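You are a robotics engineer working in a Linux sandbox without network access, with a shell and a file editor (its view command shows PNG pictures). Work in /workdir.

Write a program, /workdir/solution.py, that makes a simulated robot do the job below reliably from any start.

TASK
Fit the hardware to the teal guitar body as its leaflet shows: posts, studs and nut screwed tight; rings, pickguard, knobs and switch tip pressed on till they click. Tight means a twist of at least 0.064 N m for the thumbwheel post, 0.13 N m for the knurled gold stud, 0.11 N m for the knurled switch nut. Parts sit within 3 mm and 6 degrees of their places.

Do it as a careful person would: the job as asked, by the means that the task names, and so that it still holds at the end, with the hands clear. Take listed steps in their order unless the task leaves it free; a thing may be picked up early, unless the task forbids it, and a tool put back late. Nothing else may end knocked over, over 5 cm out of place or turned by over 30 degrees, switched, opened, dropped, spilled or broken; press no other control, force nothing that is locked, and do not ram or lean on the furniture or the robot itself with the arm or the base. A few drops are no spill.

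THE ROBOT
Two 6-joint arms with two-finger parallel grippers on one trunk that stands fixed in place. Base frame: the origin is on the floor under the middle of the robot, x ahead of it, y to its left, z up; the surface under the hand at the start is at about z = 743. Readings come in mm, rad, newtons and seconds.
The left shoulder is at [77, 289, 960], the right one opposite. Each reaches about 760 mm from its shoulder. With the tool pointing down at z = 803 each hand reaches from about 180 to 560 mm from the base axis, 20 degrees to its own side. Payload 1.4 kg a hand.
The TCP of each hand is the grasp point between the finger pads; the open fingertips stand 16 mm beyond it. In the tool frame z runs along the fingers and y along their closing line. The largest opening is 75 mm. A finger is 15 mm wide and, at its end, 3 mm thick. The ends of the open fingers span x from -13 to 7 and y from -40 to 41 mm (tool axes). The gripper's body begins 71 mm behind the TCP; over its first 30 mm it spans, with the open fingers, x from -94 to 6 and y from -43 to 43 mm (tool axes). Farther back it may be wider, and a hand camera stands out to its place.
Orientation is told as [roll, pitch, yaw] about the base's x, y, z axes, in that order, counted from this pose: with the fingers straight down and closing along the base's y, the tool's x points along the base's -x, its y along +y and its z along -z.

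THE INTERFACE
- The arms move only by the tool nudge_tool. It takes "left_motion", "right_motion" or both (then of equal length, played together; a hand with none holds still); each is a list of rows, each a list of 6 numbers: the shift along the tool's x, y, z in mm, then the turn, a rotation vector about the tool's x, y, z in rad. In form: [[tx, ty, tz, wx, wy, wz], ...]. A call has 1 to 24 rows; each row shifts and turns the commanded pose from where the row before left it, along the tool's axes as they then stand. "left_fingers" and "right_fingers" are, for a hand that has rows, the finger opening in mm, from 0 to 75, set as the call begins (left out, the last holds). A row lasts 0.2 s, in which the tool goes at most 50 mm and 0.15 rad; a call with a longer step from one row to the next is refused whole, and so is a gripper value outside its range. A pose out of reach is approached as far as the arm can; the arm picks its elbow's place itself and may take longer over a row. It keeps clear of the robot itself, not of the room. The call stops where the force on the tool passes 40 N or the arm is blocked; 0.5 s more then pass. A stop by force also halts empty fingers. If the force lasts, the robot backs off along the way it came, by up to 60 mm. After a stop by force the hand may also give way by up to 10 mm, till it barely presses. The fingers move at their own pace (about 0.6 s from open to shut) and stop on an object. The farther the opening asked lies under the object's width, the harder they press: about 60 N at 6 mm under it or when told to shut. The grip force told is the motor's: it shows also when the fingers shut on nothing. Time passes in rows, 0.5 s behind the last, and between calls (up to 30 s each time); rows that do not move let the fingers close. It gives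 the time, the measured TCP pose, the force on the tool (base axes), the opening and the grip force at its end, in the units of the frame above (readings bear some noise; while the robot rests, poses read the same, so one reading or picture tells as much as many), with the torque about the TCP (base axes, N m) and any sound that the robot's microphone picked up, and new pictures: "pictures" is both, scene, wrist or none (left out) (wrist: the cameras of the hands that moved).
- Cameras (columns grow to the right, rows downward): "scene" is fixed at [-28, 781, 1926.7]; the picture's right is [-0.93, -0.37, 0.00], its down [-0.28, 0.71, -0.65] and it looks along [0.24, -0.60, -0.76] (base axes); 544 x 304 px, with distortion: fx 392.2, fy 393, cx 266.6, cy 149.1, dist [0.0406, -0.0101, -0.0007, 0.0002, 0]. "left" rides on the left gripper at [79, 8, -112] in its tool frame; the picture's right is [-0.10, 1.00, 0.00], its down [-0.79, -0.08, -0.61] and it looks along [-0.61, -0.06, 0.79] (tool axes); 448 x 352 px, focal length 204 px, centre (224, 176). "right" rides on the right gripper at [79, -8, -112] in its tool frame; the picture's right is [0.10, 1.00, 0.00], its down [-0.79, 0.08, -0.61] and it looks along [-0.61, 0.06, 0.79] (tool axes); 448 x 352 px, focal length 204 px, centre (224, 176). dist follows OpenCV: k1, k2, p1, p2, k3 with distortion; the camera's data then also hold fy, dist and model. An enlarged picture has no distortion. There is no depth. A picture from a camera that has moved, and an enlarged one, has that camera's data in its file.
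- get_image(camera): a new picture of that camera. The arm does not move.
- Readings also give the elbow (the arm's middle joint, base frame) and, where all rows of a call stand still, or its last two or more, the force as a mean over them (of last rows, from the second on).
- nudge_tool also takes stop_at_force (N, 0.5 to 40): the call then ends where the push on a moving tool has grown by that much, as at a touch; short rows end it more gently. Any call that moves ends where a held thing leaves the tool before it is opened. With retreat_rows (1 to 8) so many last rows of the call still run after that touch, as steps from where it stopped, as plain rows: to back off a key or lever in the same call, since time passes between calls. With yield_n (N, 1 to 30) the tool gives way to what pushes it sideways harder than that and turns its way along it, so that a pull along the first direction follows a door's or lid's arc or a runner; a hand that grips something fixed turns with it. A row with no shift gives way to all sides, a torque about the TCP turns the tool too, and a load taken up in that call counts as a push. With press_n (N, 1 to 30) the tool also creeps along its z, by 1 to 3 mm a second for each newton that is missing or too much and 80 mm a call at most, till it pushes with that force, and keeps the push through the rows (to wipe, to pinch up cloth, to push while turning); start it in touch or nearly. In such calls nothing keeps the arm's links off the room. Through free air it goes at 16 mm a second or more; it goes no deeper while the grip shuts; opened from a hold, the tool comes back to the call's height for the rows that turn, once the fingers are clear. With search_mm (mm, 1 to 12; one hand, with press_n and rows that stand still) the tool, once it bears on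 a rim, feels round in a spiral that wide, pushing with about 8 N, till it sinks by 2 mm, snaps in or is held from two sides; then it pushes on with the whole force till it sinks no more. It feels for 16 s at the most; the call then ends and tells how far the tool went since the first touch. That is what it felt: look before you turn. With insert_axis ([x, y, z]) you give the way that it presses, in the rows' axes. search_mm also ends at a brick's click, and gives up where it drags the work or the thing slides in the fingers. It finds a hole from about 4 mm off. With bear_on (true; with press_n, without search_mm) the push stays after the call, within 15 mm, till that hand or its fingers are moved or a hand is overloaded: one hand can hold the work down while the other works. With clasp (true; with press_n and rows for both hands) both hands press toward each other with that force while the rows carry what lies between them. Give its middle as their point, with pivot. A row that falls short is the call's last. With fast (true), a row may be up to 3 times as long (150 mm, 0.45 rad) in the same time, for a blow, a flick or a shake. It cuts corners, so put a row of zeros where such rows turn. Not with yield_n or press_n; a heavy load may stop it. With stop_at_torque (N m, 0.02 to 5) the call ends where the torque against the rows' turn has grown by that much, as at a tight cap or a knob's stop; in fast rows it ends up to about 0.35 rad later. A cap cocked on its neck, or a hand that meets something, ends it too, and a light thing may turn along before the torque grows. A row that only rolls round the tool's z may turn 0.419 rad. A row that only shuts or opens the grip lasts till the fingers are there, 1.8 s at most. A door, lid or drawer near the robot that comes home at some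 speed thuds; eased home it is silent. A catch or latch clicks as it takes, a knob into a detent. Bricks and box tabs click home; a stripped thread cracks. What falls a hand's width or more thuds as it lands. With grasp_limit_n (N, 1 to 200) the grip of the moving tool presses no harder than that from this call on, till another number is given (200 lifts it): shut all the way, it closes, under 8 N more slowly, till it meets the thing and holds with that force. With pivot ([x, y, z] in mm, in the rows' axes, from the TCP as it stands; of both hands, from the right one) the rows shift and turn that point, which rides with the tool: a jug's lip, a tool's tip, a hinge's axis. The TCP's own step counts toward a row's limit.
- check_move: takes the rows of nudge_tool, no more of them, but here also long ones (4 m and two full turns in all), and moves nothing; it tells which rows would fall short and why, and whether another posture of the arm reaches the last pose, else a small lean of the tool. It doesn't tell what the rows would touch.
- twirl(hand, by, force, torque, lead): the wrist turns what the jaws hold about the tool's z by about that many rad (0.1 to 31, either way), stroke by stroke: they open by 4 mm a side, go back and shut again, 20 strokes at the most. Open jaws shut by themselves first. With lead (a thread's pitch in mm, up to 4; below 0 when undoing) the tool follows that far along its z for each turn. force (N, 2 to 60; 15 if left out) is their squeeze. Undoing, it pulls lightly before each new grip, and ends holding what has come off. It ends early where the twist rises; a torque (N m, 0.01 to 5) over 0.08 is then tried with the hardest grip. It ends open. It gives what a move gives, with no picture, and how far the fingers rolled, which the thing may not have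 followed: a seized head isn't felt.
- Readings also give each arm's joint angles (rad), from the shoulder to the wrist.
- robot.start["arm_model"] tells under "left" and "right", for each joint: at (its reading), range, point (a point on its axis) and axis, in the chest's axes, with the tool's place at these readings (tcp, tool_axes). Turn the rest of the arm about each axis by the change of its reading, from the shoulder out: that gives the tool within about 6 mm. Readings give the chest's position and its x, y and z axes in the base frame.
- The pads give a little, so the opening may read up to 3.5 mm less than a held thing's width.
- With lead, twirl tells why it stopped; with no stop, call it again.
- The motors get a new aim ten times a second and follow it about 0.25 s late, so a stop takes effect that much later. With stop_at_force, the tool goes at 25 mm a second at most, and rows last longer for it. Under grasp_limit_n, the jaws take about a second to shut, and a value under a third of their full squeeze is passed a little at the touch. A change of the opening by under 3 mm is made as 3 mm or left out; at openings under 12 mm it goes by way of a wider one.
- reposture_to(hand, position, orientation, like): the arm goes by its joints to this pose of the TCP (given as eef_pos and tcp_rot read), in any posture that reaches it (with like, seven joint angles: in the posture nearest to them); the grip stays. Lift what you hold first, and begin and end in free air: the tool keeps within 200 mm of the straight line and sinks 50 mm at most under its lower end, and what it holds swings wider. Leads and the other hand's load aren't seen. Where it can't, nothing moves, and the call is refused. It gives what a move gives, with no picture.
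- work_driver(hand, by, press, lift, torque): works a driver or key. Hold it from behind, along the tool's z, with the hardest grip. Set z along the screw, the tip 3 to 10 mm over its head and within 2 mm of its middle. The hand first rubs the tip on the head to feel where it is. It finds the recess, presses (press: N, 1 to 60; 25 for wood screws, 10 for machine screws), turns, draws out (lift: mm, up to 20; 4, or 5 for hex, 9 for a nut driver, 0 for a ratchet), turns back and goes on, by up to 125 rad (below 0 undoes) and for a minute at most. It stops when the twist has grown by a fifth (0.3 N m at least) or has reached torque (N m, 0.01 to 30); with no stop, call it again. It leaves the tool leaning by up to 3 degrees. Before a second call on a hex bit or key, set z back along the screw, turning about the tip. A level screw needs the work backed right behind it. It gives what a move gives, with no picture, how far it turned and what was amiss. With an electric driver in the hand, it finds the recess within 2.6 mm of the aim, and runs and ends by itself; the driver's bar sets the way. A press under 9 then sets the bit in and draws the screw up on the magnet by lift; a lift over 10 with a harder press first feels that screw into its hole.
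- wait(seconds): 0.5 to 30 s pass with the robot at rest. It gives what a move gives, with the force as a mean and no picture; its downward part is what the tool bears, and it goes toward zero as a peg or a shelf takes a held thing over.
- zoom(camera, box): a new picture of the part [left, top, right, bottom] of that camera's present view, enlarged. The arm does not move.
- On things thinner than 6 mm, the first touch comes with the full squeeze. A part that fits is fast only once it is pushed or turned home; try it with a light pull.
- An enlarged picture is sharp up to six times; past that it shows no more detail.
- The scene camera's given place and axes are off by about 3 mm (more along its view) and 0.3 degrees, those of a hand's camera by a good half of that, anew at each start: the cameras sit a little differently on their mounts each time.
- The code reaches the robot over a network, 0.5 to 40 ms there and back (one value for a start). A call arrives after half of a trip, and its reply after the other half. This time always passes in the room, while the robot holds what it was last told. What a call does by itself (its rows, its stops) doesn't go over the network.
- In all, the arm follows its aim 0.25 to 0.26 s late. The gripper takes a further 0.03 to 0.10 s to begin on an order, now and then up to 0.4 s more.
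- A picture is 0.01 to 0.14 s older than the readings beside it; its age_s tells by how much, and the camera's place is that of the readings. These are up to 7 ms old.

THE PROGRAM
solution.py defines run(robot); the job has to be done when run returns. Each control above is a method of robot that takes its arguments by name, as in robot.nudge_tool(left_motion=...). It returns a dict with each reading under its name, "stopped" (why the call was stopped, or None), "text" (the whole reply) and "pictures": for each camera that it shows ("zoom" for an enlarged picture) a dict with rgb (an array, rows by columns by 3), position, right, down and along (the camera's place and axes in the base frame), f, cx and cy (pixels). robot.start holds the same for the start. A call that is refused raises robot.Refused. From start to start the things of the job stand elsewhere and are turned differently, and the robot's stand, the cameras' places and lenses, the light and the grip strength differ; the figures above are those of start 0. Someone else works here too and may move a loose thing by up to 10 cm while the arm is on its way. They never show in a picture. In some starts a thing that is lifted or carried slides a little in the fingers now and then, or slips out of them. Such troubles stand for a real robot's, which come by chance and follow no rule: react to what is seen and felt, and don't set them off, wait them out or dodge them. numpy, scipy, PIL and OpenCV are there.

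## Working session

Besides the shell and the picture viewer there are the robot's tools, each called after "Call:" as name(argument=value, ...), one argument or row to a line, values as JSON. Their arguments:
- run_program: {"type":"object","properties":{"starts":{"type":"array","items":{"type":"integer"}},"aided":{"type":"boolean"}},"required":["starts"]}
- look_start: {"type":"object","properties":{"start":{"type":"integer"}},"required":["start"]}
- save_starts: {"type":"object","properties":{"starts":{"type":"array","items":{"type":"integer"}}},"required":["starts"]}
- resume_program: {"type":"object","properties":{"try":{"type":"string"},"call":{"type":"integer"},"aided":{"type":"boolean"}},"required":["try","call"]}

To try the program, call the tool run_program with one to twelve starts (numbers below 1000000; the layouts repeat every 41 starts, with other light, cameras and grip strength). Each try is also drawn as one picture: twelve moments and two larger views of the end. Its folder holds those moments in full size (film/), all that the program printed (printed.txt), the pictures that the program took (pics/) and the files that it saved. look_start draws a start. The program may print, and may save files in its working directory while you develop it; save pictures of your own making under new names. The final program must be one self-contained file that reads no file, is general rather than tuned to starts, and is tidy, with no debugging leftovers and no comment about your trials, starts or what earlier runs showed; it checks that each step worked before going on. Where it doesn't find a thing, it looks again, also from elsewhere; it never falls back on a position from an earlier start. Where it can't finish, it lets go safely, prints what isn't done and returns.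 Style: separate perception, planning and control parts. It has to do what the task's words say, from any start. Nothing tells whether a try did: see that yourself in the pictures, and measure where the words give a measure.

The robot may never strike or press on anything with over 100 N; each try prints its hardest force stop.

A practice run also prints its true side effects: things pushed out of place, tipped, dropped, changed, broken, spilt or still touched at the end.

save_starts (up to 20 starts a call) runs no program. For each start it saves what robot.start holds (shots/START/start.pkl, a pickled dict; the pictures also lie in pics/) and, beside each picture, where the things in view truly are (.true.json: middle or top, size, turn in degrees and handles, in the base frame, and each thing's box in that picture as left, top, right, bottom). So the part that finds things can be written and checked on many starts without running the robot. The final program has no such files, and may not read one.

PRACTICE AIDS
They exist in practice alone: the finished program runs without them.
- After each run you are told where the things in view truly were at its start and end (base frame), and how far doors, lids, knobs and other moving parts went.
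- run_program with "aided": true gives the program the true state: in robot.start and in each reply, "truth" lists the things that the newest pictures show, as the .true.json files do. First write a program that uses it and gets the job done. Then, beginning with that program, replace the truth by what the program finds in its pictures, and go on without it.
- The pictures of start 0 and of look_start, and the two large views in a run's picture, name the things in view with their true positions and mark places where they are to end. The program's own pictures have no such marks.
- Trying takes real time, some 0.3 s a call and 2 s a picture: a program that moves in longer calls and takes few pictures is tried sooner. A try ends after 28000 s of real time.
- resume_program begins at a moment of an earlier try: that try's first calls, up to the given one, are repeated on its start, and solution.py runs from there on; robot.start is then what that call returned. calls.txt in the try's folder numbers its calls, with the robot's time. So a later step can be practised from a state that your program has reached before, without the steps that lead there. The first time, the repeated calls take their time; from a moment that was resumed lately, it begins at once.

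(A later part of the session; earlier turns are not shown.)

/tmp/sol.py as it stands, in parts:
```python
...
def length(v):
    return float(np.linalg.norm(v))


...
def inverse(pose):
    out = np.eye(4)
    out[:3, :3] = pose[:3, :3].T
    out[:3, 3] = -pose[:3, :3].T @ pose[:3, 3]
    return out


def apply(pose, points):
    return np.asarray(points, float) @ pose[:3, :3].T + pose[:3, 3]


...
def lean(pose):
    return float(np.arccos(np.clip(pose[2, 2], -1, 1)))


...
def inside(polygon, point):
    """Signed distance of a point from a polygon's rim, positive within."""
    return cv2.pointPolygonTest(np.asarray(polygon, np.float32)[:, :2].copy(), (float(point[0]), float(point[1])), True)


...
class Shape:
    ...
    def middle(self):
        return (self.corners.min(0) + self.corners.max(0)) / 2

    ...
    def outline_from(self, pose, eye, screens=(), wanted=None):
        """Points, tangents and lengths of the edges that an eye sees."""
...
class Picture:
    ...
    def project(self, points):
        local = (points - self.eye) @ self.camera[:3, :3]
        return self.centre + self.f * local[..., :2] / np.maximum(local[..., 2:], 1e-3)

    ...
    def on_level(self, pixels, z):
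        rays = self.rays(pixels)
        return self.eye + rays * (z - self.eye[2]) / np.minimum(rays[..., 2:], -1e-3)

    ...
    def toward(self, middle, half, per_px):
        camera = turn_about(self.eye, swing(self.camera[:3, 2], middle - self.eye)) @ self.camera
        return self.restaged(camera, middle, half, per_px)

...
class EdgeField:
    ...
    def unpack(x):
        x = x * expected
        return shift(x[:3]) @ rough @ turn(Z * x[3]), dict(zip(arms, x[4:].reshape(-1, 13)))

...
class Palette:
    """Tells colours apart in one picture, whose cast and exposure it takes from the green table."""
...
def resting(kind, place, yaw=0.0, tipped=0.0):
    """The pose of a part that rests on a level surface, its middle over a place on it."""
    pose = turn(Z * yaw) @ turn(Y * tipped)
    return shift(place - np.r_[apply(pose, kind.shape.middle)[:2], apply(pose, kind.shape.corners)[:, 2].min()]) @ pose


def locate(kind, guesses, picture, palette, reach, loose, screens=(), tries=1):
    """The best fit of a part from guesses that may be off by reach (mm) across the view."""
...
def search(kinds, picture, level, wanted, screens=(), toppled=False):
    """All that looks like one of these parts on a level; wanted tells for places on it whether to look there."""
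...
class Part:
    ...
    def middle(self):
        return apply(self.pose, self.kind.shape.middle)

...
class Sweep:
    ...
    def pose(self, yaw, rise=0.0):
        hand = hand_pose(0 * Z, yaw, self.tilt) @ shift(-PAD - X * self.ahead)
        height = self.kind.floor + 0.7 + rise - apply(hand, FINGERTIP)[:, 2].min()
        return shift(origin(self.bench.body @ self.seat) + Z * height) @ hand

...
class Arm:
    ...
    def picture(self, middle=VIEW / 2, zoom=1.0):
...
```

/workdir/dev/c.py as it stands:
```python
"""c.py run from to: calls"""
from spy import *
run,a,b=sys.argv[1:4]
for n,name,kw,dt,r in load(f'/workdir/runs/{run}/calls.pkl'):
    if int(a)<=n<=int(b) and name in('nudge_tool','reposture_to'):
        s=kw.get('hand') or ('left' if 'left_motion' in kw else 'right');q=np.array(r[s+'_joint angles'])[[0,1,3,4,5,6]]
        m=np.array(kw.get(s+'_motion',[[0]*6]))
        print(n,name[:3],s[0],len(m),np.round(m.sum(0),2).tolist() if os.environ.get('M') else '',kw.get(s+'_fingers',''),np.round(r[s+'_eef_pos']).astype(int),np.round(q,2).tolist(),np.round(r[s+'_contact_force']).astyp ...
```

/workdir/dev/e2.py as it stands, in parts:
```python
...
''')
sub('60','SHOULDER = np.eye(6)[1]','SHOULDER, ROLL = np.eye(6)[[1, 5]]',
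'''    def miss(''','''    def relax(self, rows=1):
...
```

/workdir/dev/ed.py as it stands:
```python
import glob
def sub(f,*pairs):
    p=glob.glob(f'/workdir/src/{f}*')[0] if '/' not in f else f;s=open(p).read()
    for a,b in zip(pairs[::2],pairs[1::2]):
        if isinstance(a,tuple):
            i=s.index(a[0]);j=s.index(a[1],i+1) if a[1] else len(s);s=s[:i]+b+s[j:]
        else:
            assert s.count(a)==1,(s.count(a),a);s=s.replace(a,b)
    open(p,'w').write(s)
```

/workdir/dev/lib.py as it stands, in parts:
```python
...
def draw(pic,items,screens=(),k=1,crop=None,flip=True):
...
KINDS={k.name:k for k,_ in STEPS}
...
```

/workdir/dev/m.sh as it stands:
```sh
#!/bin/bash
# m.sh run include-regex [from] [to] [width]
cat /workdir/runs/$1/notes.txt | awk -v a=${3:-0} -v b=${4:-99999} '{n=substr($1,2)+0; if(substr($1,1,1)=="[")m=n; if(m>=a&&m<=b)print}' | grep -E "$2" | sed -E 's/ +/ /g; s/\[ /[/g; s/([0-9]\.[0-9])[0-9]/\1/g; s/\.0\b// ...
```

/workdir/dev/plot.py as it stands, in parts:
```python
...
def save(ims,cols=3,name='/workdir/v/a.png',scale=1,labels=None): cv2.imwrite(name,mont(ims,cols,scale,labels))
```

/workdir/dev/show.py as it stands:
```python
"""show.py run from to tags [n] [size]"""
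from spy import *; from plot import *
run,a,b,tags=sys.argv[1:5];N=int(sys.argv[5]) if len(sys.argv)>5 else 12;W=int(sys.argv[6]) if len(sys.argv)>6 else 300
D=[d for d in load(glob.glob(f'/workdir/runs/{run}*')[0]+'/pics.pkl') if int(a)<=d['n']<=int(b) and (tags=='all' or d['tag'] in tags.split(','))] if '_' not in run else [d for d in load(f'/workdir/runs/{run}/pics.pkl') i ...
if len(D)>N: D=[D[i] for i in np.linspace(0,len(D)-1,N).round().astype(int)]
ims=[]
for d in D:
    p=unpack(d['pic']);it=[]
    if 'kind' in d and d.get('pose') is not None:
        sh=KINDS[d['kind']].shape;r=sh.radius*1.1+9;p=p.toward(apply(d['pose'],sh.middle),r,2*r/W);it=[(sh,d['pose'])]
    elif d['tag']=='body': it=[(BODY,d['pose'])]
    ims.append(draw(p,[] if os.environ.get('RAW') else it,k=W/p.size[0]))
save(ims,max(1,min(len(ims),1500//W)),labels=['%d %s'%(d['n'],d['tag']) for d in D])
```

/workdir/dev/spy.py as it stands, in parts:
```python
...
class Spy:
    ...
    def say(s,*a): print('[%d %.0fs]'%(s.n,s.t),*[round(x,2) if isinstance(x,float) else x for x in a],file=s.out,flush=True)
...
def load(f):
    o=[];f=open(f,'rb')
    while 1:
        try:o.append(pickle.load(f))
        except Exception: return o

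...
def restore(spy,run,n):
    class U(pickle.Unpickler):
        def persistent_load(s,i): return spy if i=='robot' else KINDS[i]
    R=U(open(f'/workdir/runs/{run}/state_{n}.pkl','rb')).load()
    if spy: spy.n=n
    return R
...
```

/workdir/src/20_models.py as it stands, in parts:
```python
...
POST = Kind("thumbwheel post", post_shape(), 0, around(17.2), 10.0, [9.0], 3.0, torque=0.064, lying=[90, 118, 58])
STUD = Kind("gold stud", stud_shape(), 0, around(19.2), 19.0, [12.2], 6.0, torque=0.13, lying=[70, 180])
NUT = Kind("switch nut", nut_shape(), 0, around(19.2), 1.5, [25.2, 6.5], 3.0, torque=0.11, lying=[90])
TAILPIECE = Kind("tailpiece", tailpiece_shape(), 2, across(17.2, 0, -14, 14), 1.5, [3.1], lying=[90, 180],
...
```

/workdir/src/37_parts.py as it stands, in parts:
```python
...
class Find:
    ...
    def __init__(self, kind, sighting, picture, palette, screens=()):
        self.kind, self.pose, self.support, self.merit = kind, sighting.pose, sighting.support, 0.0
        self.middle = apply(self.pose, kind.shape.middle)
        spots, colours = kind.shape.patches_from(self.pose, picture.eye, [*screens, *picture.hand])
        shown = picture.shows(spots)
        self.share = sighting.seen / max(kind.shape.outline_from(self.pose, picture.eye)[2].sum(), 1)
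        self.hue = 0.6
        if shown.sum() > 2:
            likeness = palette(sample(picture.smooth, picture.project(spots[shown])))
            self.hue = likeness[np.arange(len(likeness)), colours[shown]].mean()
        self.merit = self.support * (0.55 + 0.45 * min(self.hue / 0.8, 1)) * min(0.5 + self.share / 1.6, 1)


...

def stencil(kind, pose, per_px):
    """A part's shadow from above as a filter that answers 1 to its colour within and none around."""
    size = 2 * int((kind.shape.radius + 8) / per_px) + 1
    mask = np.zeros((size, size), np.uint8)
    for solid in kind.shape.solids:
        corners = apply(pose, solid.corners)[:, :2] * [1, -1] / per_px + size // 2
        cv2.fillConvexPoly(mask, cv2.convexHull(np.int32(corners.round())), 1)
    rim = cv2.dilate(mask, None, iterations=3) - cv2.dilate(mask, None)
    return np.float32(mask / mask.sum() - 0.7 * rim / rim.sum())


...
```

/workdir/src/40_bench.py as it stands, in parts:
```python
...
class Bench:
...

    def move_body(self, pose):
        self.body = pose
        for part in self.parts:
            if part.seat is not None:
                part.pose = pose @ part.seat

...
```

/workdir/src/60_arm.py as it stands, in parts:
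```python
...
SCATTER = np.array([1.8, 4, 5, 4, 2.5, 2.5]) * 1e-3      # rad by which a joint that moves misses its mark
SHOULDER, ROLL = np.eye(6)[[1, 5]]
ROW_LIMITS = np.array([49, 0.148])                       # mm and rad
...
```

View /workdir/v/a.png

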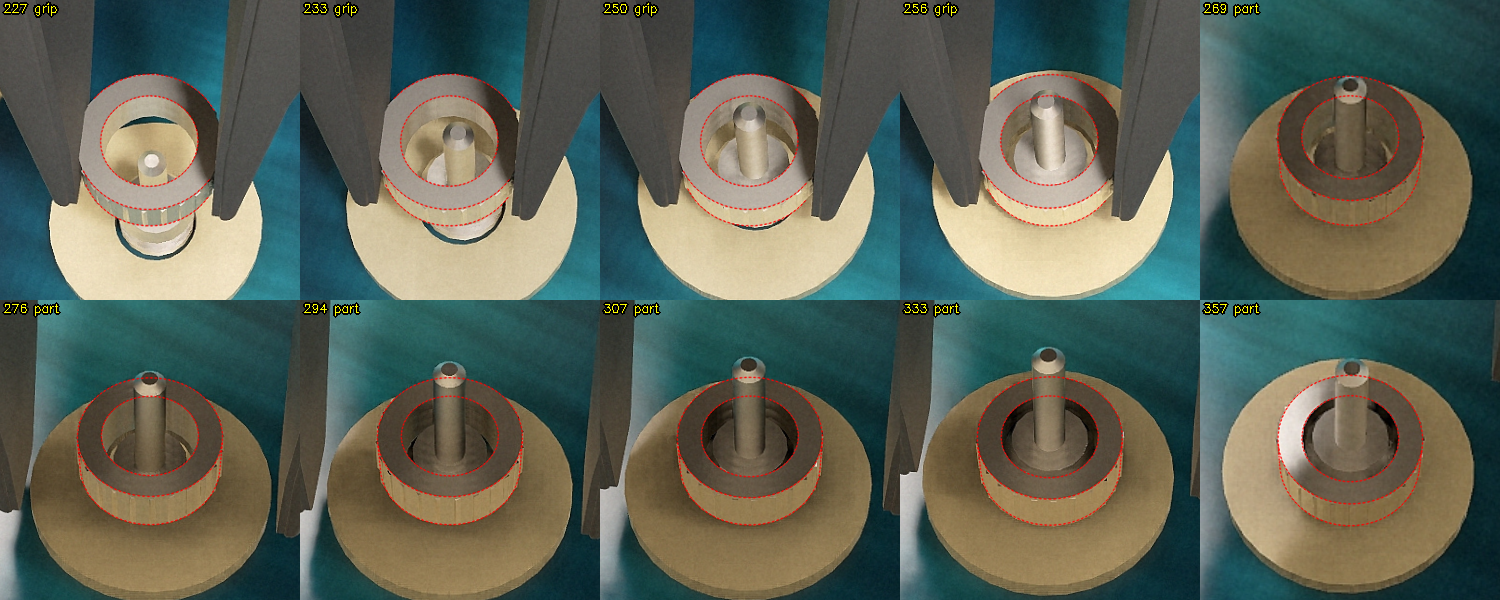

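```bash
cd /workdir && dev/m.sh 032_start11 '=====|TROUBLE|FAILED|CRASH|sweep|plan|down|CHECK' 0 99999 150 | head -24;  dev/m.sh 032_start3 '=====|TROUBLE|FAILED|CRASH|sweep|plan|down|drag' 0 99999 150 | head -64; ls runs/032_start11
```

```text
[128 115s] CHECKPOINT surveyed 128
[128 115s] ===== 0 thumbwheel post
[128 115s] plan thumbwheel post n 698 total 21.5 pick 0 put 0 left tilt 0 -0 from [438.1 161.3 750.3] to 538 [446. 201. 749.5] mins [0. 3] [1.3 0. ]
[133 152s] plan thumbwheel post n 698 total 21.5 pick 0 put 0 left tilt 0 -0 from [435.3 161.5 748.9 ] to 538 [446. 201. 749.5] mins [0. 3.2] [1.3 0. 
[148 176s] down [3.4 5.8 1.4 0 -0.2 1.8] [-2.9 32.8 -0 -0.1 1.4 0.3] [6.4 13.4 5 6.8 8.6 7.3]
[151 179s] plan thumbwheel post n 698 total 12.3 pick 5.1 put 7.2 left tilt 0.9 -0.6 from [434.7 217.3 749] to 0 [409.5 -118.9 777.3] mins [0.7 5.8] [
[155 196s] plan thumbwheel post n 698 total 14.2 pick 3.1 put 2.4 left tilt 0.7 -0.7 from [435.3 216.1 748.2] to 554 [398. -24. 785.9] mins [0.7 7.2] 
[169 224s] down [0.5 -3.8 -2.1 -1.2 0 0.2] [-2.5 33.7 -1.2 -0 6.7 1.7 ] [6.5 16.4 5.1 9.1 9.1 6.1]
[172 227s] plan thumbwheel post n 1 total 0 pick 0 put 0 right tilt 0 -0 from [393.9 -23.4 799.5] to 0 [409.5 -118.9 777.3] mins [0. 0.] [1.3 0. ]
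[178 240s] plan thumbwheel post n 1 total 0 pick 0 put 0 right tilt 0 -0 from [394.2 -22 801.6] to 0 [409.5 -118.9 777.3] mins [0. 0.] [1.3 0. ]
[181 247s] plan thumbwheel post n 1 total 0 pick 0 put 0 right tilt 0 -0 from [394.1 -22.2 801.2] to 0 [409.5 -118.9 777.3] mins [0. 0.] [1.3 0. ]
[217 278s] sweep right 0 4.1
[262 357s] CHECKPOINT done 0 262
[262 357s] ===== 1 thumbwheel post
[262 357s] plan thumbwheel post n 1 total 0.1 pick 0 put 0.1 left tilt -0 -0 from [225.5 177.2 755.7 ] to 0 [335.2 -119.7 776.9 ] mins [0 0.1] [0.1 0.
[269 370s] plan thumbwheel post n 1 total 0.1 pick 0 put 0.1 left tilt -0 -0 from [225.2 176.5 754.5] to 0 [335.2 -119.7 776.9 ] mins [0 0.1] [0.1 0. 
[311 403s] sweep right 0 4.2
[318 420s] TROUBLE the thumbwheel post is not where it was [('fit_part', 79), ('screw', 230), ('look', 119), ('sight_part', 15)]
[331 436s] TROUBLE the hands have no room to turn the thumbwheel post [('fit_part', 76), ('best_sweep', 366)]
[341 450s] TROUBLE the hands have no room to turn the thumbwheel post [('fit_part', 76), ('best_sweep', 366)]
[351 463s] TROUBLE the hands have no room to turn the thumbwheel post [('fit_part', 76), ('best_sweep', 366)]
[361 476s] TROUBLE the hands have no room to turn the thumbwheel post [('fit_part', 76), ('best_sweep', 366)]
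[371 490s] TROUBLE the hands have no room to turn the thumbwheel post [('fit_part', 76), ('best_sweep', 366)]
[381 503s] TROUBLE the hands have no room to turn the thumbwheel post [('fit_part', 76), ('best_sweep', 366)]
[127 111s] ===== 0 thumbwheel post
[127 111s] plan thumbwheel post n 1 total 0 pick 0 put 0 left tilt -0 0 from [432.3 303.8 755.5] to 0 [501.9 69.5 777.3] mins [0. inf] [0 2.3]
[130 146s] plan thumbwheel post n 1 total 0 pick 0 put 0 left tilt -0 0 from [431.9 302.8 754.4] to 0 [501.9 69.5 777.3] mins [0. inf] [0 2.3]
[133 150s] plan thumbwheel post n 1 total 0 pick 0 put 0 left tilt 0 0 from [432.1 302.8 753.7] to 0 [501.9 69.5 777.3] mins [0. inf] [0 2.3]
[144 164s] TROUBLE the thumbwheel post has slipped out of the fingers [('fit_part', 67), ('fetch', 97), ('take', 71), ('sight_grip', 30)]
[156 185s] plan thumbwheel post n 1 total 0.1 pick 0 put 0.1 left tilt -0 0 from [432.5 302.9 753.9] to 0 [504.3 69.9 777.8] mins [0. inf] [0 2.4]
[159 189s] plan thumbwheel post n 1 total 0.1 pick 0 put 0.1 left tilt 0 0 from [432.8 301.7 754.1] to 0 [504.3 69.9 777.8] mins [0. inf] [0 2.4]
[163 197s] plan thumbwheel post n 1 total 0.1 pick 0 put 0.1 left tilt -0 0 from [432.1 302.9 753.3 ] to 0 [504.3 69.9 777.8] mins [0. inf] [0 2.4]
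[204 232s] sweep left 0.2 3.9
[262 327s] ===== 1 thumbwheel post
[262 327s] plan thumbwheel post n 438 total 19.5 pick 0.2 put 0.2 left tilt 0.2 -0.2 from [436.7 364.9 747.9] to 290 [436.6 342.6 749.5] mins [0. inf]
[266 339s] plan thumbwheel post n 438 total 19.7 pick 0.3 put 0.3 left tilt 0.2 -0.3 from [437 363.5 748.1] to 290 [436.6 342.6 749.5] mins [0. inf] [
[283 361s] down [0.4 -3.8 5 0 -1.2 -0.8] [-0.3 44.1 -0 0.7 -0.2 0.1] [6.9 15.7 6.9 6.6 9.4 8.5 ]
[286 364s] plan thumbwheel post n 438 total 11 pick 3 put 7.9 left tilt 0.8 -0.7 from [419.6 330.9 749.6] to 0 [428 69.7 777.4] mins [0. inf] [0. 0.9]
[289 376s] plan thumbwheel post n 438 total 11 pick 3 put 7.9 left tilt 0.8 -0.7 from [422.7 332.7 747.3] to 0 [428 69.7 777.4] mins [0. inf] [0. 0.9]
[329 417s] TROUBLE the hands have no room to turn the thumbwheel post [('fit_part', 76), ('best_sweep', 366)]
[346 450s] sweep left 0 4.1
[390 531s] ===== 17 switch plate
[390 531s] plan pickup ring n 36 total inf pick inf put inf left tilt -3.1 -3.1 from [515.4 -460 745.9] to 0 [608. 510. 740.9] mins [inf 9.2] [4.3 inf
[390 531s] drag pickup ring -0.1 [-35.4 55.6 0. ] tilt 0.7 side -0.4 [-0 18. 4.7]
[397 546s] drag pickup ring -0.1 [-35 55.9 0. ] tilt 0.7 side -0.4 [-0 18 5.1 ]
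[416 569s] plan pickup ring n 36 total 24.7 pick 10.3 put 12.3 right tilt 0.9 0.9 from [490.9 -413.8 745.1] to 35 [326. 382. 740.9] mins [inf 1.9] [4.
[419 576s] plan pickup ring n 36 total 21.7 pick 7.3 put 12.3 right tilt 0.9 0.9 from [486.5 -411 750] to 35 [326. 382. 740.9] mins [inf 1.7] [4.3 inf
[433 597s] down [1.7 -1.8 7.9 -0.5 -0.1 0.1] [-2.8 29.7 1.5 14.1 0.7 -0.1] [6.4 14 10 7.8 9.2 6.1]
[436 600s] plan switch plate n 56 total 9.1 pick 4.9 put 4.2 right tilt -0.4 -0.4 from [499.1 -435.7 742.1] to 0 [543.9 -150.6 785.2] mins [inf 4] [13
[440 610s] TROUBLE the switch plate is not where it was [('fit_part', 67), ('fetch', 91), ('approach', 111), ('approach', 34), ('sight_part', 15)]
[456 624s] plan switch plate n 1 total 0.4 pick 0 put 0.4 right tilt -0 -0 from [476.6 -394.9 741.9] to 0 [548.2 -148.1 785.1] mins [inf 0] [13.2 0.4]
[459 628s] plan switch plate n 1 total 0.4 pick 0 put 0.4 right tilt -0 -0 from [472.4 -393 741.4] to 0 [548.2 -148.1 785.1] mins [inf 0.] [13.2 0.4]
[503 664s] ===== 18 switch nut
[503 664s] plan switch nut n 68 total 4.7 pick 0 put 0 left tilt -0 -0 from [340.3 252.8 738] to 63 [334. 60. 783.5] mins [0. 2.8] [6.8 0.2]
[508 676s] plan switch nut n 68 total 4.7 pick 0 put 0 left tilt 0 -0 from [340.8 248.5 741.3] to 63 [334. 60. 783.5] mins [0. 2.4] [6.8 0.2]
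[512 685s] plan switch nut n 68 total 4.7 pick 0 put 0 left tilt -0 -0 from [339.8 250.9 739.9] to 63 [334. 60. 783.5] mins [0. 2.5] [6.8 0.2]
[532 709s] down [-0.5 2.5 1.1 0.9 1 0.1] [2.3 44.7 19.7 -23.8 3.2 -0] [8.6 18.3 4.9 9 9.6 9.8]
[535 712s] plan switch nut n 1 total 0.3 pick 0 put 0.2 right tilt -0 -0 from [333.3 63 787.8] to 0 [543.8 -150 787.2] mins [0. 0] [6.8 0.2]
[540 723s] plan switch nut n 1 total 0.3 pick 0.1 put 0.2 right tilt -0 -0 from [331.7 64.6 789.9] to 0 [543.8 -150 787.2] mins [0. 0] [6.8 0.2]
[704 855s] TROUBLE the switch nut does not go in [('fit_part', 70), ('insert', 196), ('enter', 179)]
[711 866s] down [-5.1 0.5 -2.3 0.3 1.6 0.1] [-1.1 36.4 9.7 -10.3 0.4 -0.1] [8.1 18.9 6.5 12.6 12.3 7.7]
[730 882s] plan switch nut n 1 total 1.1 pick 0 put 1.1 right tilt -0 -0 from [511.3 -258.5 741.2] to 0 [549.2 -147.5 787.8] mins [inf 0.] [7 1.1]
[733 894s] plan switch nut n 1 total 1.1 pick 0 put 1.1 right tilt -0 -0 from [506.2 -257.2 741.2] to 0 [549.2 -147.5 787.8] mins [inf 0.] [7 1.1]
[736 898s] plan switch nut n 1 total 1.1 pick 0 put 1.1 right tilt -0 -0 from [506.9 -257.4 740.5] to 0 [549.2 -147.5 787.8] mins [inf 0.] [7 1.1]
[909 1034s] TROUBLE the switch nut does not go in [('fit_part', 70), ('insert', 196), ('enter', 179)]
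[918 1053s] down [3 1 -0.8 -0 -1.3 -0] [-3.4 32.6 15.9 -11.2 -0.2 2.4] [5.8 17.3 4.4 10.1 8.6 11.8]
[929 1068s] drag switch nut inf [-25.3 -5.9 0. ] tilt 0.3 side -0.3 [-0. -0. 1]
[929 1068s] TROUBLE the hands have no way to move the switch nut [('fit_part', 67), ('fetch', 93), ('draw_nearer', 102), ('best_drag', 217)]
[935 1076s] plan switch nut n 1 total 0.6 pick 0.1 put 0.4 right tilt -0 -0 from [545.9 -185.1 786] to 0 [549 -146.5 788.1] mins [8.2 0.1] [6.6 0.4]
[938 1081s] plan switch nut n 1 total 0.5 pick 0.1 put 0.4 right tilt -0 -0 from [541.7 -185.3 787.1] to 0 [549 -146.5 788.1] mins [6. 0.1] [6.6 0.4]
[1081 1200s] TROUBLE the switch nut does not go in [('fit_part', 70), ('insert', 196), ('enter', 179)]
[1088 1210s] down [1.3 0 -0.6 -0.1 -0.8 -0.2 ] [0.6 27.7 -3.9 4.5 -0.4 0.6] [6 11.2 11.5 13.6 10.7 8.3]
[1108 1228s] plan switch nut n 484 total 7.1 pick 2 put 5.1 right tilt 0.1 -0.7 from [492 -28. 794.5] to 0 [565.3 -142.3 787.4] mins [1.1 0.7] [7.4 1.
[1111 1246s] TROUBLE the switch nut is not where it was [('fit_part', 67), ('fetch', 91), ('approach', 111), ('approach', 34), ('sight_part', 15)]
[1155 1300s] plan switch nut n 483 total 12.9 pick 0.1 put 0.2 right tilt 0.1 -0.2 from [457.5 -49.7 795.7] to 41 [376.4 -272.4 750.5] mins [0.8 0] [7
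[1159 1328s] plan switch nut n 483 total 13 pick 0.2 put 0.2 right tilt 0.2 -0.2 from [469.7 -66.4 794.4] to 41 [376.4 -272.4 750.5] mins [1.1 0] [7.4
[1161 1336s] TROUBLE the switch nut is not where it was [('fit_part', 67), ('fetch', 97), ('take', 62), ('straddle', 44), ('sight_part', 15)]
[1191 1360s] drag switch nut inf [-25 -6.8 0. ] tilt 1.2 side -0.9 [-2.9 -0.1 5.8]
[1191 1360s] TROUBLE the hands have no way to move the switch nut [('fit_part', 67), ('fetch', 93), ('draw_nearer', 102), ('best_drag', 217)]
[1232 1427s] plan switch nut n 1 total 6 pick 4.1 put 1.9 right tilt -0.1 -0.1 from [520.3 -259.4 741.9] to 0 [563.3 -143.8 788.6] mins [inf 4.] [7.4 
[1235 1450s] plan switch nut n 1 total 5.7 pick 4 put 1.6 right tilt -0.1 -0.3 from [513.2 -260.2 736] to 0 [563.3 -143.8 788.6] mins [inf 4.] [7.4 1.
[1316 1505s] sweep right 0.4 2.7
[1356 1578s] TROUBLE the fingers missed the switch nut [('fit_part', 79), ('screw', 244), ('check_grip', 56)]
[1368 1601s] FAILED a switch nut could not be fitted
calls.pkl
calls.txt
film
film.png
notes.txt
pics
pics.pkl
printed.txt
solution.py
state_128.pkl
state_262.pkl
state_397.pkl
```

```bash
cd /workdir && dev/m.sh 032_start11 'part|body' 305 332 130 | head -12;  dev/m.sh 032_start3 'take|closed|>>' 133 146 150;python dev/c.py 032_start3 142 145 | cut -c1-220; dev/m.sh 032_start16 '=====|TROUBLE|FAILED|CRASH|sweep|plan|down|drag|take' 0 262 150 | head -44; cd dev; python - <<'EOF'
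import os
os.system('python show.py 032_start11 305 332 part 5 300')
EOF
```

```text
[307 400s] body sup 0.8 moved [-0.1 -0.3 -0.4] [0.1 -0.1 -0] sd [0 0 0]
[310 403s] part 15 sup 0.8 hue 0.3 merit 0.6 moved [0.2 0. 0.4] lean 0 foot 39.4
[311 403s] body sup 0.8 moved [0 -0 0.2] [0 -0.3 -0] sd [0 0 0.1 ]
[318 420s] part 20 sup 0.7 hue 0 merit 0.4 moved [-0.3 0.8 0.2] lean 0 foot 39.6
[318 420s] TROUBLE the thumbwheel post is not where it was [('fit_part', 79), ('screw', 230), ('look', 119), ('sight_part', 15)]
[324 431s] body again 0.8 [0.1 0.4 -0.7 -0.9 -1 -0.1 ]
[327 434s] part 18 sup 0.8 hue 1 merit 0.8 moved [-0 1.1 0.7 ] lean 0 foot 40.1
[330 436s] part 20 sup 0.8 hue 1 merit 0.8 moved [-0.4 -0.2 -0.1] lean 0 foot 40
[331 436s] body sup 0.8 moved [-1 1. -0.3 ] [0.3 -0.5 0.1] sd [0 0 0]
[331 436s] TROUBLE the hands have no room to turn the thumbwheel post [('fit_part', 76), ('best_sweep', 366)]
[139 160s] take 26 [-0.6 -0.5 -1.4] [-0.1 -0.2 -0.1]
[142 162s] take 0 [0.3 -0.3 0.2] [-0.3 -1. 1.3]
[143 163s] closed 15.4 17.2 [-0.2 0 0.7]
[144 164s] TROUBLE the thumbwheel post has slipped out of the fingers [('fit_part', 67), ('fetch', 97), ('take', 71), ('sight_grip', 30)]
143 nud l 1  0.0 [436 310 764] [-0.12, 0.74, 1.72, 0.69, 1.57, 0.98] [-1  0  0] 15.4 []
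144 nud l 5   [436 309 780] [-0.12, 0.7, 1.71, 0.74, 1.57, 0.98] [-1  0 -1] 2.4 []
145 nud l 1   [436 310 780] [-0.12, 0.7, 1.71, 0.74, 1.57, 0.98] [0 0 0] 2.4 []
[126 110s] ===== 12 pickguard
[126 110s] plan pickguard n 1 total 0.1 pick 0 put 0 right tilt -0 0 from [550.2 -393 755.1] to 0 [353.4 -99.5 791.9] mins [inf 0] [0.9 0]
[129 146s] plan pickguard n 1 total 0.1 pick 0 put 0 right tilt -0 0 from [549.2 -390 753.9] to 0 [353.4 -99.5 791.9] mins [inf 0] [0.9 0]
[131 148s] take 11.9 [-1.1 -0.6 -1.9] [0.3 -1.1 0.5]
[138 152s] take 0 [-0.9 -0.3 -4. ] [4.1 0.2 1.9]
[144 156s] take 0 [-0.8 -0.2 -4] [-1.5 0. 5.5]
[150 160s] take 0 [-0.9 -0.3 -3.9] [-2.6 1.3 5.2]
[150 160s] TROUBLE the fingers do not get round the pickguard [('fit_part', 67), ('fetch', 97), ('take', 62), ('straddle', 50)]
[158 174s] plan pickguard n 1 total 3.8 pick 0.9 put 2.9 right tilt -0.1 -0.1 from [549.2 -390.8 754.3] to 0 [355.4 -99.8 790.6] mins [inf 0.9] [1 0]
[161 179s] plan pickguard n 1 total 3.8 pick 0.9 put 2.9 right tilt -0.1 -0.1 from [549.1 -390.2 754.6 ] to 0 [355.4 -99.8 790.6] mins [inf 0.9] [1 0]
[164 182s] take 11.9 [-0.9 0.5 3.5] [2.6 -0.3 -0.5]
[168 185s] take 0 [0.3 0.3 0.5] [-0.6 -0.8 0.4]
[201 210s] ===== 17 switch plate
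[201 210s] plan switch plate n 72 total 12.1 pick 4.7 put 2.9 right tilt 0.8 0.8 from [689.3 -283.6 740.6] to 69 [510. -210. 785.8] mins [inf 4.7] [12
[204 218s] plan switch plate n 72 total 12.4 pick 4.9 put 2.9 right tilt 0.8 0.8 from [692.2 -283.7 739.4] to 69 [510. -210. 785.8] mins [inf 4.9] [12
[206 222s] take 7 [-0.7 -1.2 -2.7] [-3.6 -0.4 0.4]
[209 224s] take 0 [-0.6 0.3 -0] [0.4 -0.9 -0.6]
[219 238s] down [-3.1 1.1 -2.6 0.2 1.2 -0.1] [2. 28.3 -0 2.8 -0.9 0.8] [6.4 11.1 11.7 10.1 8.1 4.7]
[222 241s] drag switch plate inf [-25.5 -4.9 0. ] tilt 0.3 side -0.3 [-0. 0. 0.5]
[222 241s] TROUBLE the hands have no way to move the switch plate [('fit_part', 67), ('fetch', 93), ('draw_nearer', 102), ('best_drag', 217)]
[230 253s] plan switch plate n 1 total 0 pick 0 put 0 right tilt -0 -0 from [511.8 -213 786.6] to 0 [511.9 -181.7 786.2] mins [6.5 0. ] [12.8 0. ]
[233 258s] plan switch plate n 1 total 0 pick 0 put 0 right tilt -0 -0 from [511.6 -213.4 786.6] to 0 [511.9 -181.7 786.2] mins [6.6 0. ] [12.8 0. ]
[235 260s] take 7 [-0.6 1.1 -3.1] [2.1 0.6 -0.3]
[238 262s] take 0 [-0.6 -0.3 0.2] [-2.2 -0.5 -0.9]
[243 265s] take 0 [-0.1 0 -0] [2. 1. 0.3]
```

View /workdir/v/a.png

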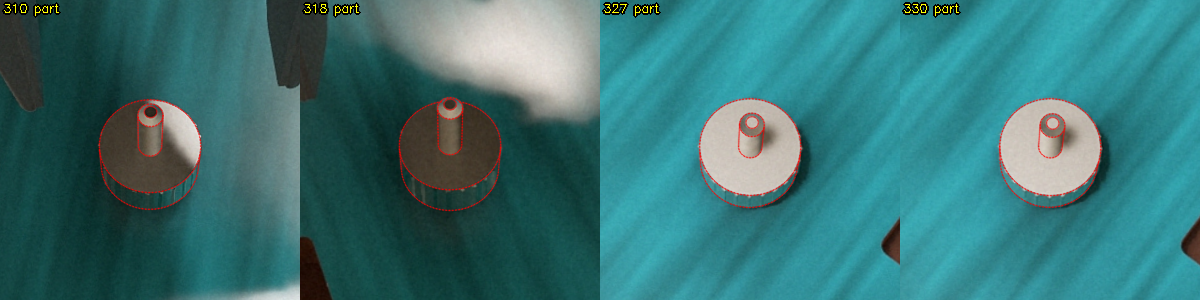

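```bash
cd /workdir && cat > dev/slides.py <<'EOF'
import re,glob,sys,numpy as np
for f in sorted(glob.glob('/workdir/runs/*/notes.txt')):
    if int(f.split('/')[3][:3])<int(sys.argv[1]): continue
    k='';since=0;n=0
    for l in open(f):
        if '=====' in l: k=l.split('=====')[1].strip()
        if ' closed ' in l: since=0
        if 'left the tool' in l and 'TROUBLE' in l or 'slipped' in l: print(f.split('/')[3],l.split(']')[0],k,'OUT',since)
        m=re.search(r'grip sup ([\d.]+) change \[([^\]]*)\]',l)
        if m:
            v=np.array(m[2].split(),float);since+=1;n+=since==1
            if (np.linalg.norm(v[:3])>2.6 or np.linalg.norm(v[3:5])>6) and float(m[1])>.7 and since<=3: print(f.split('/')[3],l.split(']')[0],k,since,m[1],v.round(1).tolist())
    if n: print('   ',f.split('/')[3],'lifts',n)
EOF
python dev/slides.py 20 | cut -c1-110 | tail -60
```

```text
    020_start1 lifts 2
    021_start10 lifts 3
    021_start13 lifts 1
    021_start18 lifts 4
    021_start19 lifts 2
    021_start4 lifts 2
    021_start5 lifts 3
029_start16 [331 320s 9 pickup ring 1 0.96 [-0.4, -6.8, -2.9, 8.2, 1.4, -1.0]
    029_start16 lifts 6
    029_start19 lifts 5
    029_start2 lifts 8
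    029_start3 lifts 3
    029_start4 lifts 3
029_start9 [293 317s 17 switch plate 2 0.9 [-2.1, 0.2, 1.8, -3.3, 3.0, 6.2]
029_start9 [900 1103s 19 switch tip 1 0.74 [-1.8, 0.9, -1.9, 0.1, 1.1, 0.0]
    029_start9 lifts 9
    031_start16 lifts 1
    032_start11 lifts 4
    032_start16 lifts 5
032_start19 [895 970s 19 switch tip 1 0.81 [-0.6, 1.2, -2.3, 0.7, -0.2, -0.0]
    032_start19 lifts 7
    032_start2 lifts 2
032_start3 [144 164s 0 thumbwheel post OUT 0
032_start3 [1262 1469s 18 switch nut 1 0.78 [0.7, -1.7, -3.4, -11.2, -4.1, 0.2]
032_start3 [1265 1474s 18 switch nut 2 0.88 [-0.7, 1.4, 3.6, 10.6, 5.1, -12.3]
    032_start3 lifts 10
032_start4 [182 196s 3 gold stud OUT 0
    032_start4 lifts 6
```

```bash
cd /workdir && cat > dev/finals.py <<'EOF'
import re,glob,sys,numpy as np,collections
R=collections.defaultdict(list)
for f in sorted(glob.glob('/workdir/runs/*/notes.txt')):
    if int(f.split('/')[3][:3])<int(sys.argv[1]): continue
    k=None;last=None
    for l in open(f):
        if '=====' in l: k=l.split('=====')[1].strip().split(' ',1)[1];last=None
        m=re.search(r'\]  at \[([^\]]*)\]',l)
        if m: last=np.array(m[1].split(),float)
        if 'FAILED' in l or 'CRASH' in l: last=None
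        if 'CHECKPOINT done' in l and last is not None: R[k].append(last)
for k,v in R.items():
    v=np.array(v);print(k,len(v),'min',v.min(0).round(1).tolist(),'max',v.max(0).round(1).tolist())
EOF
python dev/finals.py 20; dev/m.sh 032_start4 ' at |MISSED' 226 280 90 | head -20
```

```text
None 1 min [-0.0, 0.0, 0.2, -0.0, 0.2, 12.0] max [-0.0, 0.0, 0.2, -0.0, 0.2, 12.0]
tailpiece 5 min [-0.7, -0.8, 0.3, -1.0, -0.2, -0.0] max [0.7, 1.2, 1.6, 0.3, 0.4, 0.5]
black humbucker 2 min [-0.5, -0.5, -0.2, -0.4, -0.3, -0.2] max [0.5, -0.1, 0.8, 0.1, 0.5, 0.0]
silver humbucker 2 min [0.4, 0.6, -0.1, -0.1, 0.0, -0.0] max [0.8, 1.0, 0.3, 0.4, 0.1, 0.1]
cream humbucker 2 min [-0.6, -0.7, 0.3, -0.3, -0.2, 0.0] max [0.5, 0.4, 1.9, 0.7, -0.0, 0.1]
pickup ring 2 min [-0.2, -0.1, 0.8, -0.2, -0.1, -0.3] max [-0.1, 0.2, 1.0, 0.6, 1.0, -0.1]
pickguard 4 min [0.0, -0.1, -0.3, -1.2, -1.6, -0.1] max [1.2, 1.2, 3.3, -0.2, 1.5, 0.5]
thumbwheel post 6 min [-0.4, -0.2, -0.3, -0.1, -0.1, -1.5] max [0.2, 0.3, 3.0, 0.2, 0.1, 0.3]
bridge 1 min [-0.0, 0.7, 3.8, -0.2, 0.1, 0.1] max [-0.0, 0.7, 3.8, -0.2, 0.1, 0.1]
switch tip 4 min [-0.8, -0.6, -0.5, -0.4, -0.4, -0.1] max [1.0, -0.0, 2.4, 0.4, 0.6, 0.2]
switch plate 6 min [-0.8, -0.3, 0.7, -0.6, -0.8, -0.5] max [0.9, 1.0, 1.2, 0.9, 0.8, 0.4]
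black knob 1 min [0.0, -0.1, 0.2, -0.1, -0.2, -0.4] max [0.0, -0.1, 0.2, -0.1, -0.2, -0.4]
amber knob 2 min [0.0, 0.3, 0.6, -0.1, -0.0, -0.0] max [0.1, 0.4, 1.0, 0.1, 0.0, 0.1]
gold stud 3 min [-0.2, 0.5, -0.5, -0.2, -0.5, -0.2] max [-0.2, 0.6, 1.7, 1.1, 0.1, -0.0]
switch nut 2 min [-1.2, -0.5, -2.3, -0.7, 0.6, -0.7] max [-0.9, -0.3, -1.9, 0.1, 0.6, -0.7]
[251 280s] at [-1.3 -0.2 10.6 -2 -3.1 0.2] F [0.2 0. 0.3] open 17.4
[254 281s] at [-1.5 -0.9 15.3 -3 -0 -6.3] F [-2. 0.6 -0.1] open 17.4
[262 287s] at [-1.3 -0.1 14.3 -0.5 0 -0.6] F [4.1 -2.3 0.4] open 17.4
[268 290s] at [-1.1 -1.8 16 -0.3 -0.5 0.2] F [-2.3 0.8 -1.1] open 17.4
[276 296s] at [13.2 -11.2 17.9 -8.3 -5.8 -13.8] F [-1.1 0.3 0.1] open 17.4
```

```bash
cd /workdir/dev && cat > e71.py <<'EOF'
from ed import sub
sub('15','')  if 0 else None
sub('60','SHOULDER, ROLL = np.eye(6)[[1, 5]]','SHOULDER = np.eye(6)[1]')
sub('20','torque=0.13, lying=[70, 180])','torque=0.13, lying=[90, 70, 180])',
'[25.2, 6.5], 3.0, torque','[25.2, 7.1], 5.0, torque')
sub('37','''        self.share = sighting.seen / max(kind.shape.outline_from(self.pose, picture.eye)[2].sum(), 1)
''','''        share = sighting.seen / max(kind.shape.outline_from(self.pose, picture.eye)[2].sum(), 1)
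''','''min(0.5 + self.share / 1.6, 1)
''','''min(0.5 + share / 1.6, 1)
        self.evidence = (self.support - 0.5) * sighting.seen
''',
'''def stencil(''','''def best_attitude(find, picture, level, screens):
    """A find or, if that explains clearly more of the picture, another way for the part to rest on the level there."""
    kind, palette, rivals = find.kind, Palette(picture), []
    along = np.arctan2(-find.pose[0, 1], find.pose[1, 1])
    for tipped in [0, *kind.lying]:
        rise = apply(resting(kind, 0 * Z, 0, tipped), kind.shape.middle)[2]
        place = picture.on_level(picture.project(find.middle), level + rise) - Z * rise
        yaws = along + np.linspace(0, 2 * np.pi, 2 if kind.folds else 20 if 0 < tipped < 3 else 1, endpoint=False)
        guesses = [resting(kind, place, yaw, tipped) for yaw in yaws]
        rivals.append(locate(kind, guesses, picture, palette, 10, (4, 0.1), screens, 2))
    rival = max(rivals, key=lambda each: each.evidence)
    say('  attitude', lean(find.pose), find.support, find.evidence, [(round(lean(r.pose), 1), round(r.support, 2), round(r.evidence)) for r in rivals])  #D
    return rival if rival.evidence > 1.15 * max(find.evidence, 0) + 3 else find


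def stencil(''')
sub('40','''    def move_body(self, pose):''','''    def level_at(self, place):
        """The height of the body's top or, beside it, of the table."""
        x, y, _ = apply(inverse(self.body), place)
        return self.body[2, 3] if inside(BODY_RIM, (x, y)) > 0 else self.table

    def move_body(self, pose):''')
EOF
python e71.py; cat > d71.py <<'EOF'
from spy import *
import collections
for run in sys.argv[1:]:
    st=sorted(glob.glob(f'/workdir/runs/{run}/state_*.pkl'),key=lambda s:int(s.split('_')[-1][:-4]))[0]
    b=restore(None,run,int(st.split('_')[-1][:-4])).bench;last=None
    for d in load(f'/workdir/runs/{run}/pics.pkl'):
        if d['tag']=='part' and d['reach']==18:
            k=KINDS[d['kind']];p=unpack(d['pic']);m=apply(d['pose'],k.shape.middle)
            if last is not None and length(m-last)<4: continue
            last=m
            f=locate(k,[d['pose']],p,Palette(p),3,(4,.05));t=time.time();L=[];s0=lib.say;lib.say=lambda*a:L.append(a)
            g=best_attitude(f,p,b.level_at(f.middle),[]);lib.say=s0
            ev=sorted(L[0][4],key=lambda r:-r[2]);other=[r for r in ev if abs(r[0]-lean(f.pose))>.3]
            if g is not f or (other and other[0][2]>.6*f.evidence): say(run[-7:],d['n'],k.name,*L[0][1:],'FLIP'*(g is not f))
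EOF
(python d71.py 032_start4 032_start3 032_start11 032_start16 029_start2 > /tmp/a1 & python d71.py 029_start16 029_start19 029_start9 029_start3 029_start4 021_start18 021_start5 021_start10 > /tmp/a2; wait; cat /tmp/a1 /tmp/a2 | cut -c1-150)
```

```text
_start4 133 tailpiece 0.01 0.9 169.83 [(0.0, 0.89, 166), (1.6, 0.48, -9), (3.1, 0.77, 120)] 
_start4 195 gold stud 0.37 0.48 -1.87 [(0.0, 0.87, 39), (1.5, 0.29, -30), (1.2, 0.42, -11), (3.1, 0.81, 56)] FLIP
_start4 209 gold stud 0.68 0.64 14.56 [(0.0, 0.71, 27), (1.6, 0.47, -4), (1.0, 0.55, 5), (3.1, 0.84, 59)] FLIP
_start4 223 gold stud 0.37 0.83 29.69 [(0.0, 0.92, 44), (1.6, 0.22, -53), (1.1, 0.45, -6), (3.1, 0.83, 60)] FLIP
_start4 299 gold stud 0.02 0.86 39.36 [(0.0, 0.85, 37), (1.5, 0.3, -28), (1.2, 0.36, -18), (3.1, 0.81, 54)] FLIP
_start4 549 gold stud 0.01 0.84 36.64 [(0.0, 0.85, 38), (1.7, 0.27, -39), (1.2, 0.48, -2), (3.1, 0.8, 53)] FLIP
_start4 649 gold stud 0.08 0.6 10.62 [(0.2, 0.8, 32), (1.6, 0.24, -39), (1.1, 0.44, -8), (2.9, 0.62, 22)] FLIP
_start4 859 gold stud 0.85 0.58 9.38 [(0.1, 0.84, 35), (1.7, 0.28, -39), (1.2, 0.53, 4), (3.1, 0.31, -34)] FLIP
_start4 1813 amber knob 0.02 0.86 91.15 [(0.0, 0.86, 91), (2.0, 0.53, 4), (3.1, 0.98, 69)] 
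_start3 1111 switch nut 0.83 0.12 -54.46 [(0.2, 0.15, -49), (1.2, 0.71, 30)] FLIP
_start3 1169 switch nut 1.97 0.27 -33.26 [(0.2, 0.1, -57), (1.5, 0.47, -5)] 
start16 203 silver humbucker 0.02 0.89 196.46 [(0.0, 0.89, 195), (1.6, 0.36, -75), (3.1, 0.88, 139)] 
start16 318 pickup ring 0.17 0.58 45.41 [(0.0, 0.98, 278)] FLIP
start19 993 tailpiece 0.01 0.86 154.02 [(0.0, 0.86, 154), (1.6, 0.51, 5), (3.1, 0.73, 102)] 
_start9 514 switch nut 0.28 0.87 37.56 [(0.3, 0.87, 50), (1.6, 0.24, -38)] FLIP
_start9 520 switch nut 0.31 0.81 39.55 [(0.0, 0.88, 54), (1.5, 0.34, -23)] FLIP
_start9 621 switch nut 0.27 0.86 36.2 [(0.3, 0.84, 47), (1.5, 0.27, -34)] FLIP
_start3 130 thumbwheel post 0.29 0.48 -3.28 [(0.1, 0.67, 21), (1.6, 0.18, -53), (2.3, 0.44, -9), (0.9, 0.49, -1)] FLIP
_start3 646 thumbwheel post 0.27 0.45 -6.58 [(0.1, 0.3, -29), (1.5, 0.23, -45), (2.2, 0.44, -9), (0.9, 0.48, -3)] 
_start3 1785 amber knob 0.01 0.87 94.32 [(0.0, 0.87, 95), (1.8, 0.49, -2), (3.1, 0.98, 68)] 
_start4 133 tailpiece 0.01 0.87 161.44 [(0.0, 0.88, 162), (1.6, 0.51, 3), (3.1, 0.76, 116)] 
```

```bash
cd /workdir/dev && cat > d72.py <<'EOF'
from spy import *; from plot import *
run='032_start4';b=restore(None,run,128).bench;ims=[];lab=[]
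for d in load(f'/workdir/runs/{run}/pics.pkl'):
    if d['tag']=='part' and d['n'] in (174,299,549,223,649):
        k=STUD;p=unpack(d['pic']);m=apply(d['pose'],k.shape.middle)
        for t in (0,np.pi):
            pl=p.on_level(p.project(m),b.level_at(m)+13)-Z*13
            f=locate(k,[resting(k,pl,0,t)],p,Palette(p),10,(4,.1));q=p.toward(m,22,44/280)
            ims.append(draw(q,[(k.shape,f.pose)]));lab.append('%d %.2f %.0f'%(d['n'],f.support,f.middle[2]-b.level_at(m)))
save(ims[::2]+ims[1::2],5,labels=lab[::2]+lab[1::2])
EOF
python d72.py
```

```text
(no output)
```

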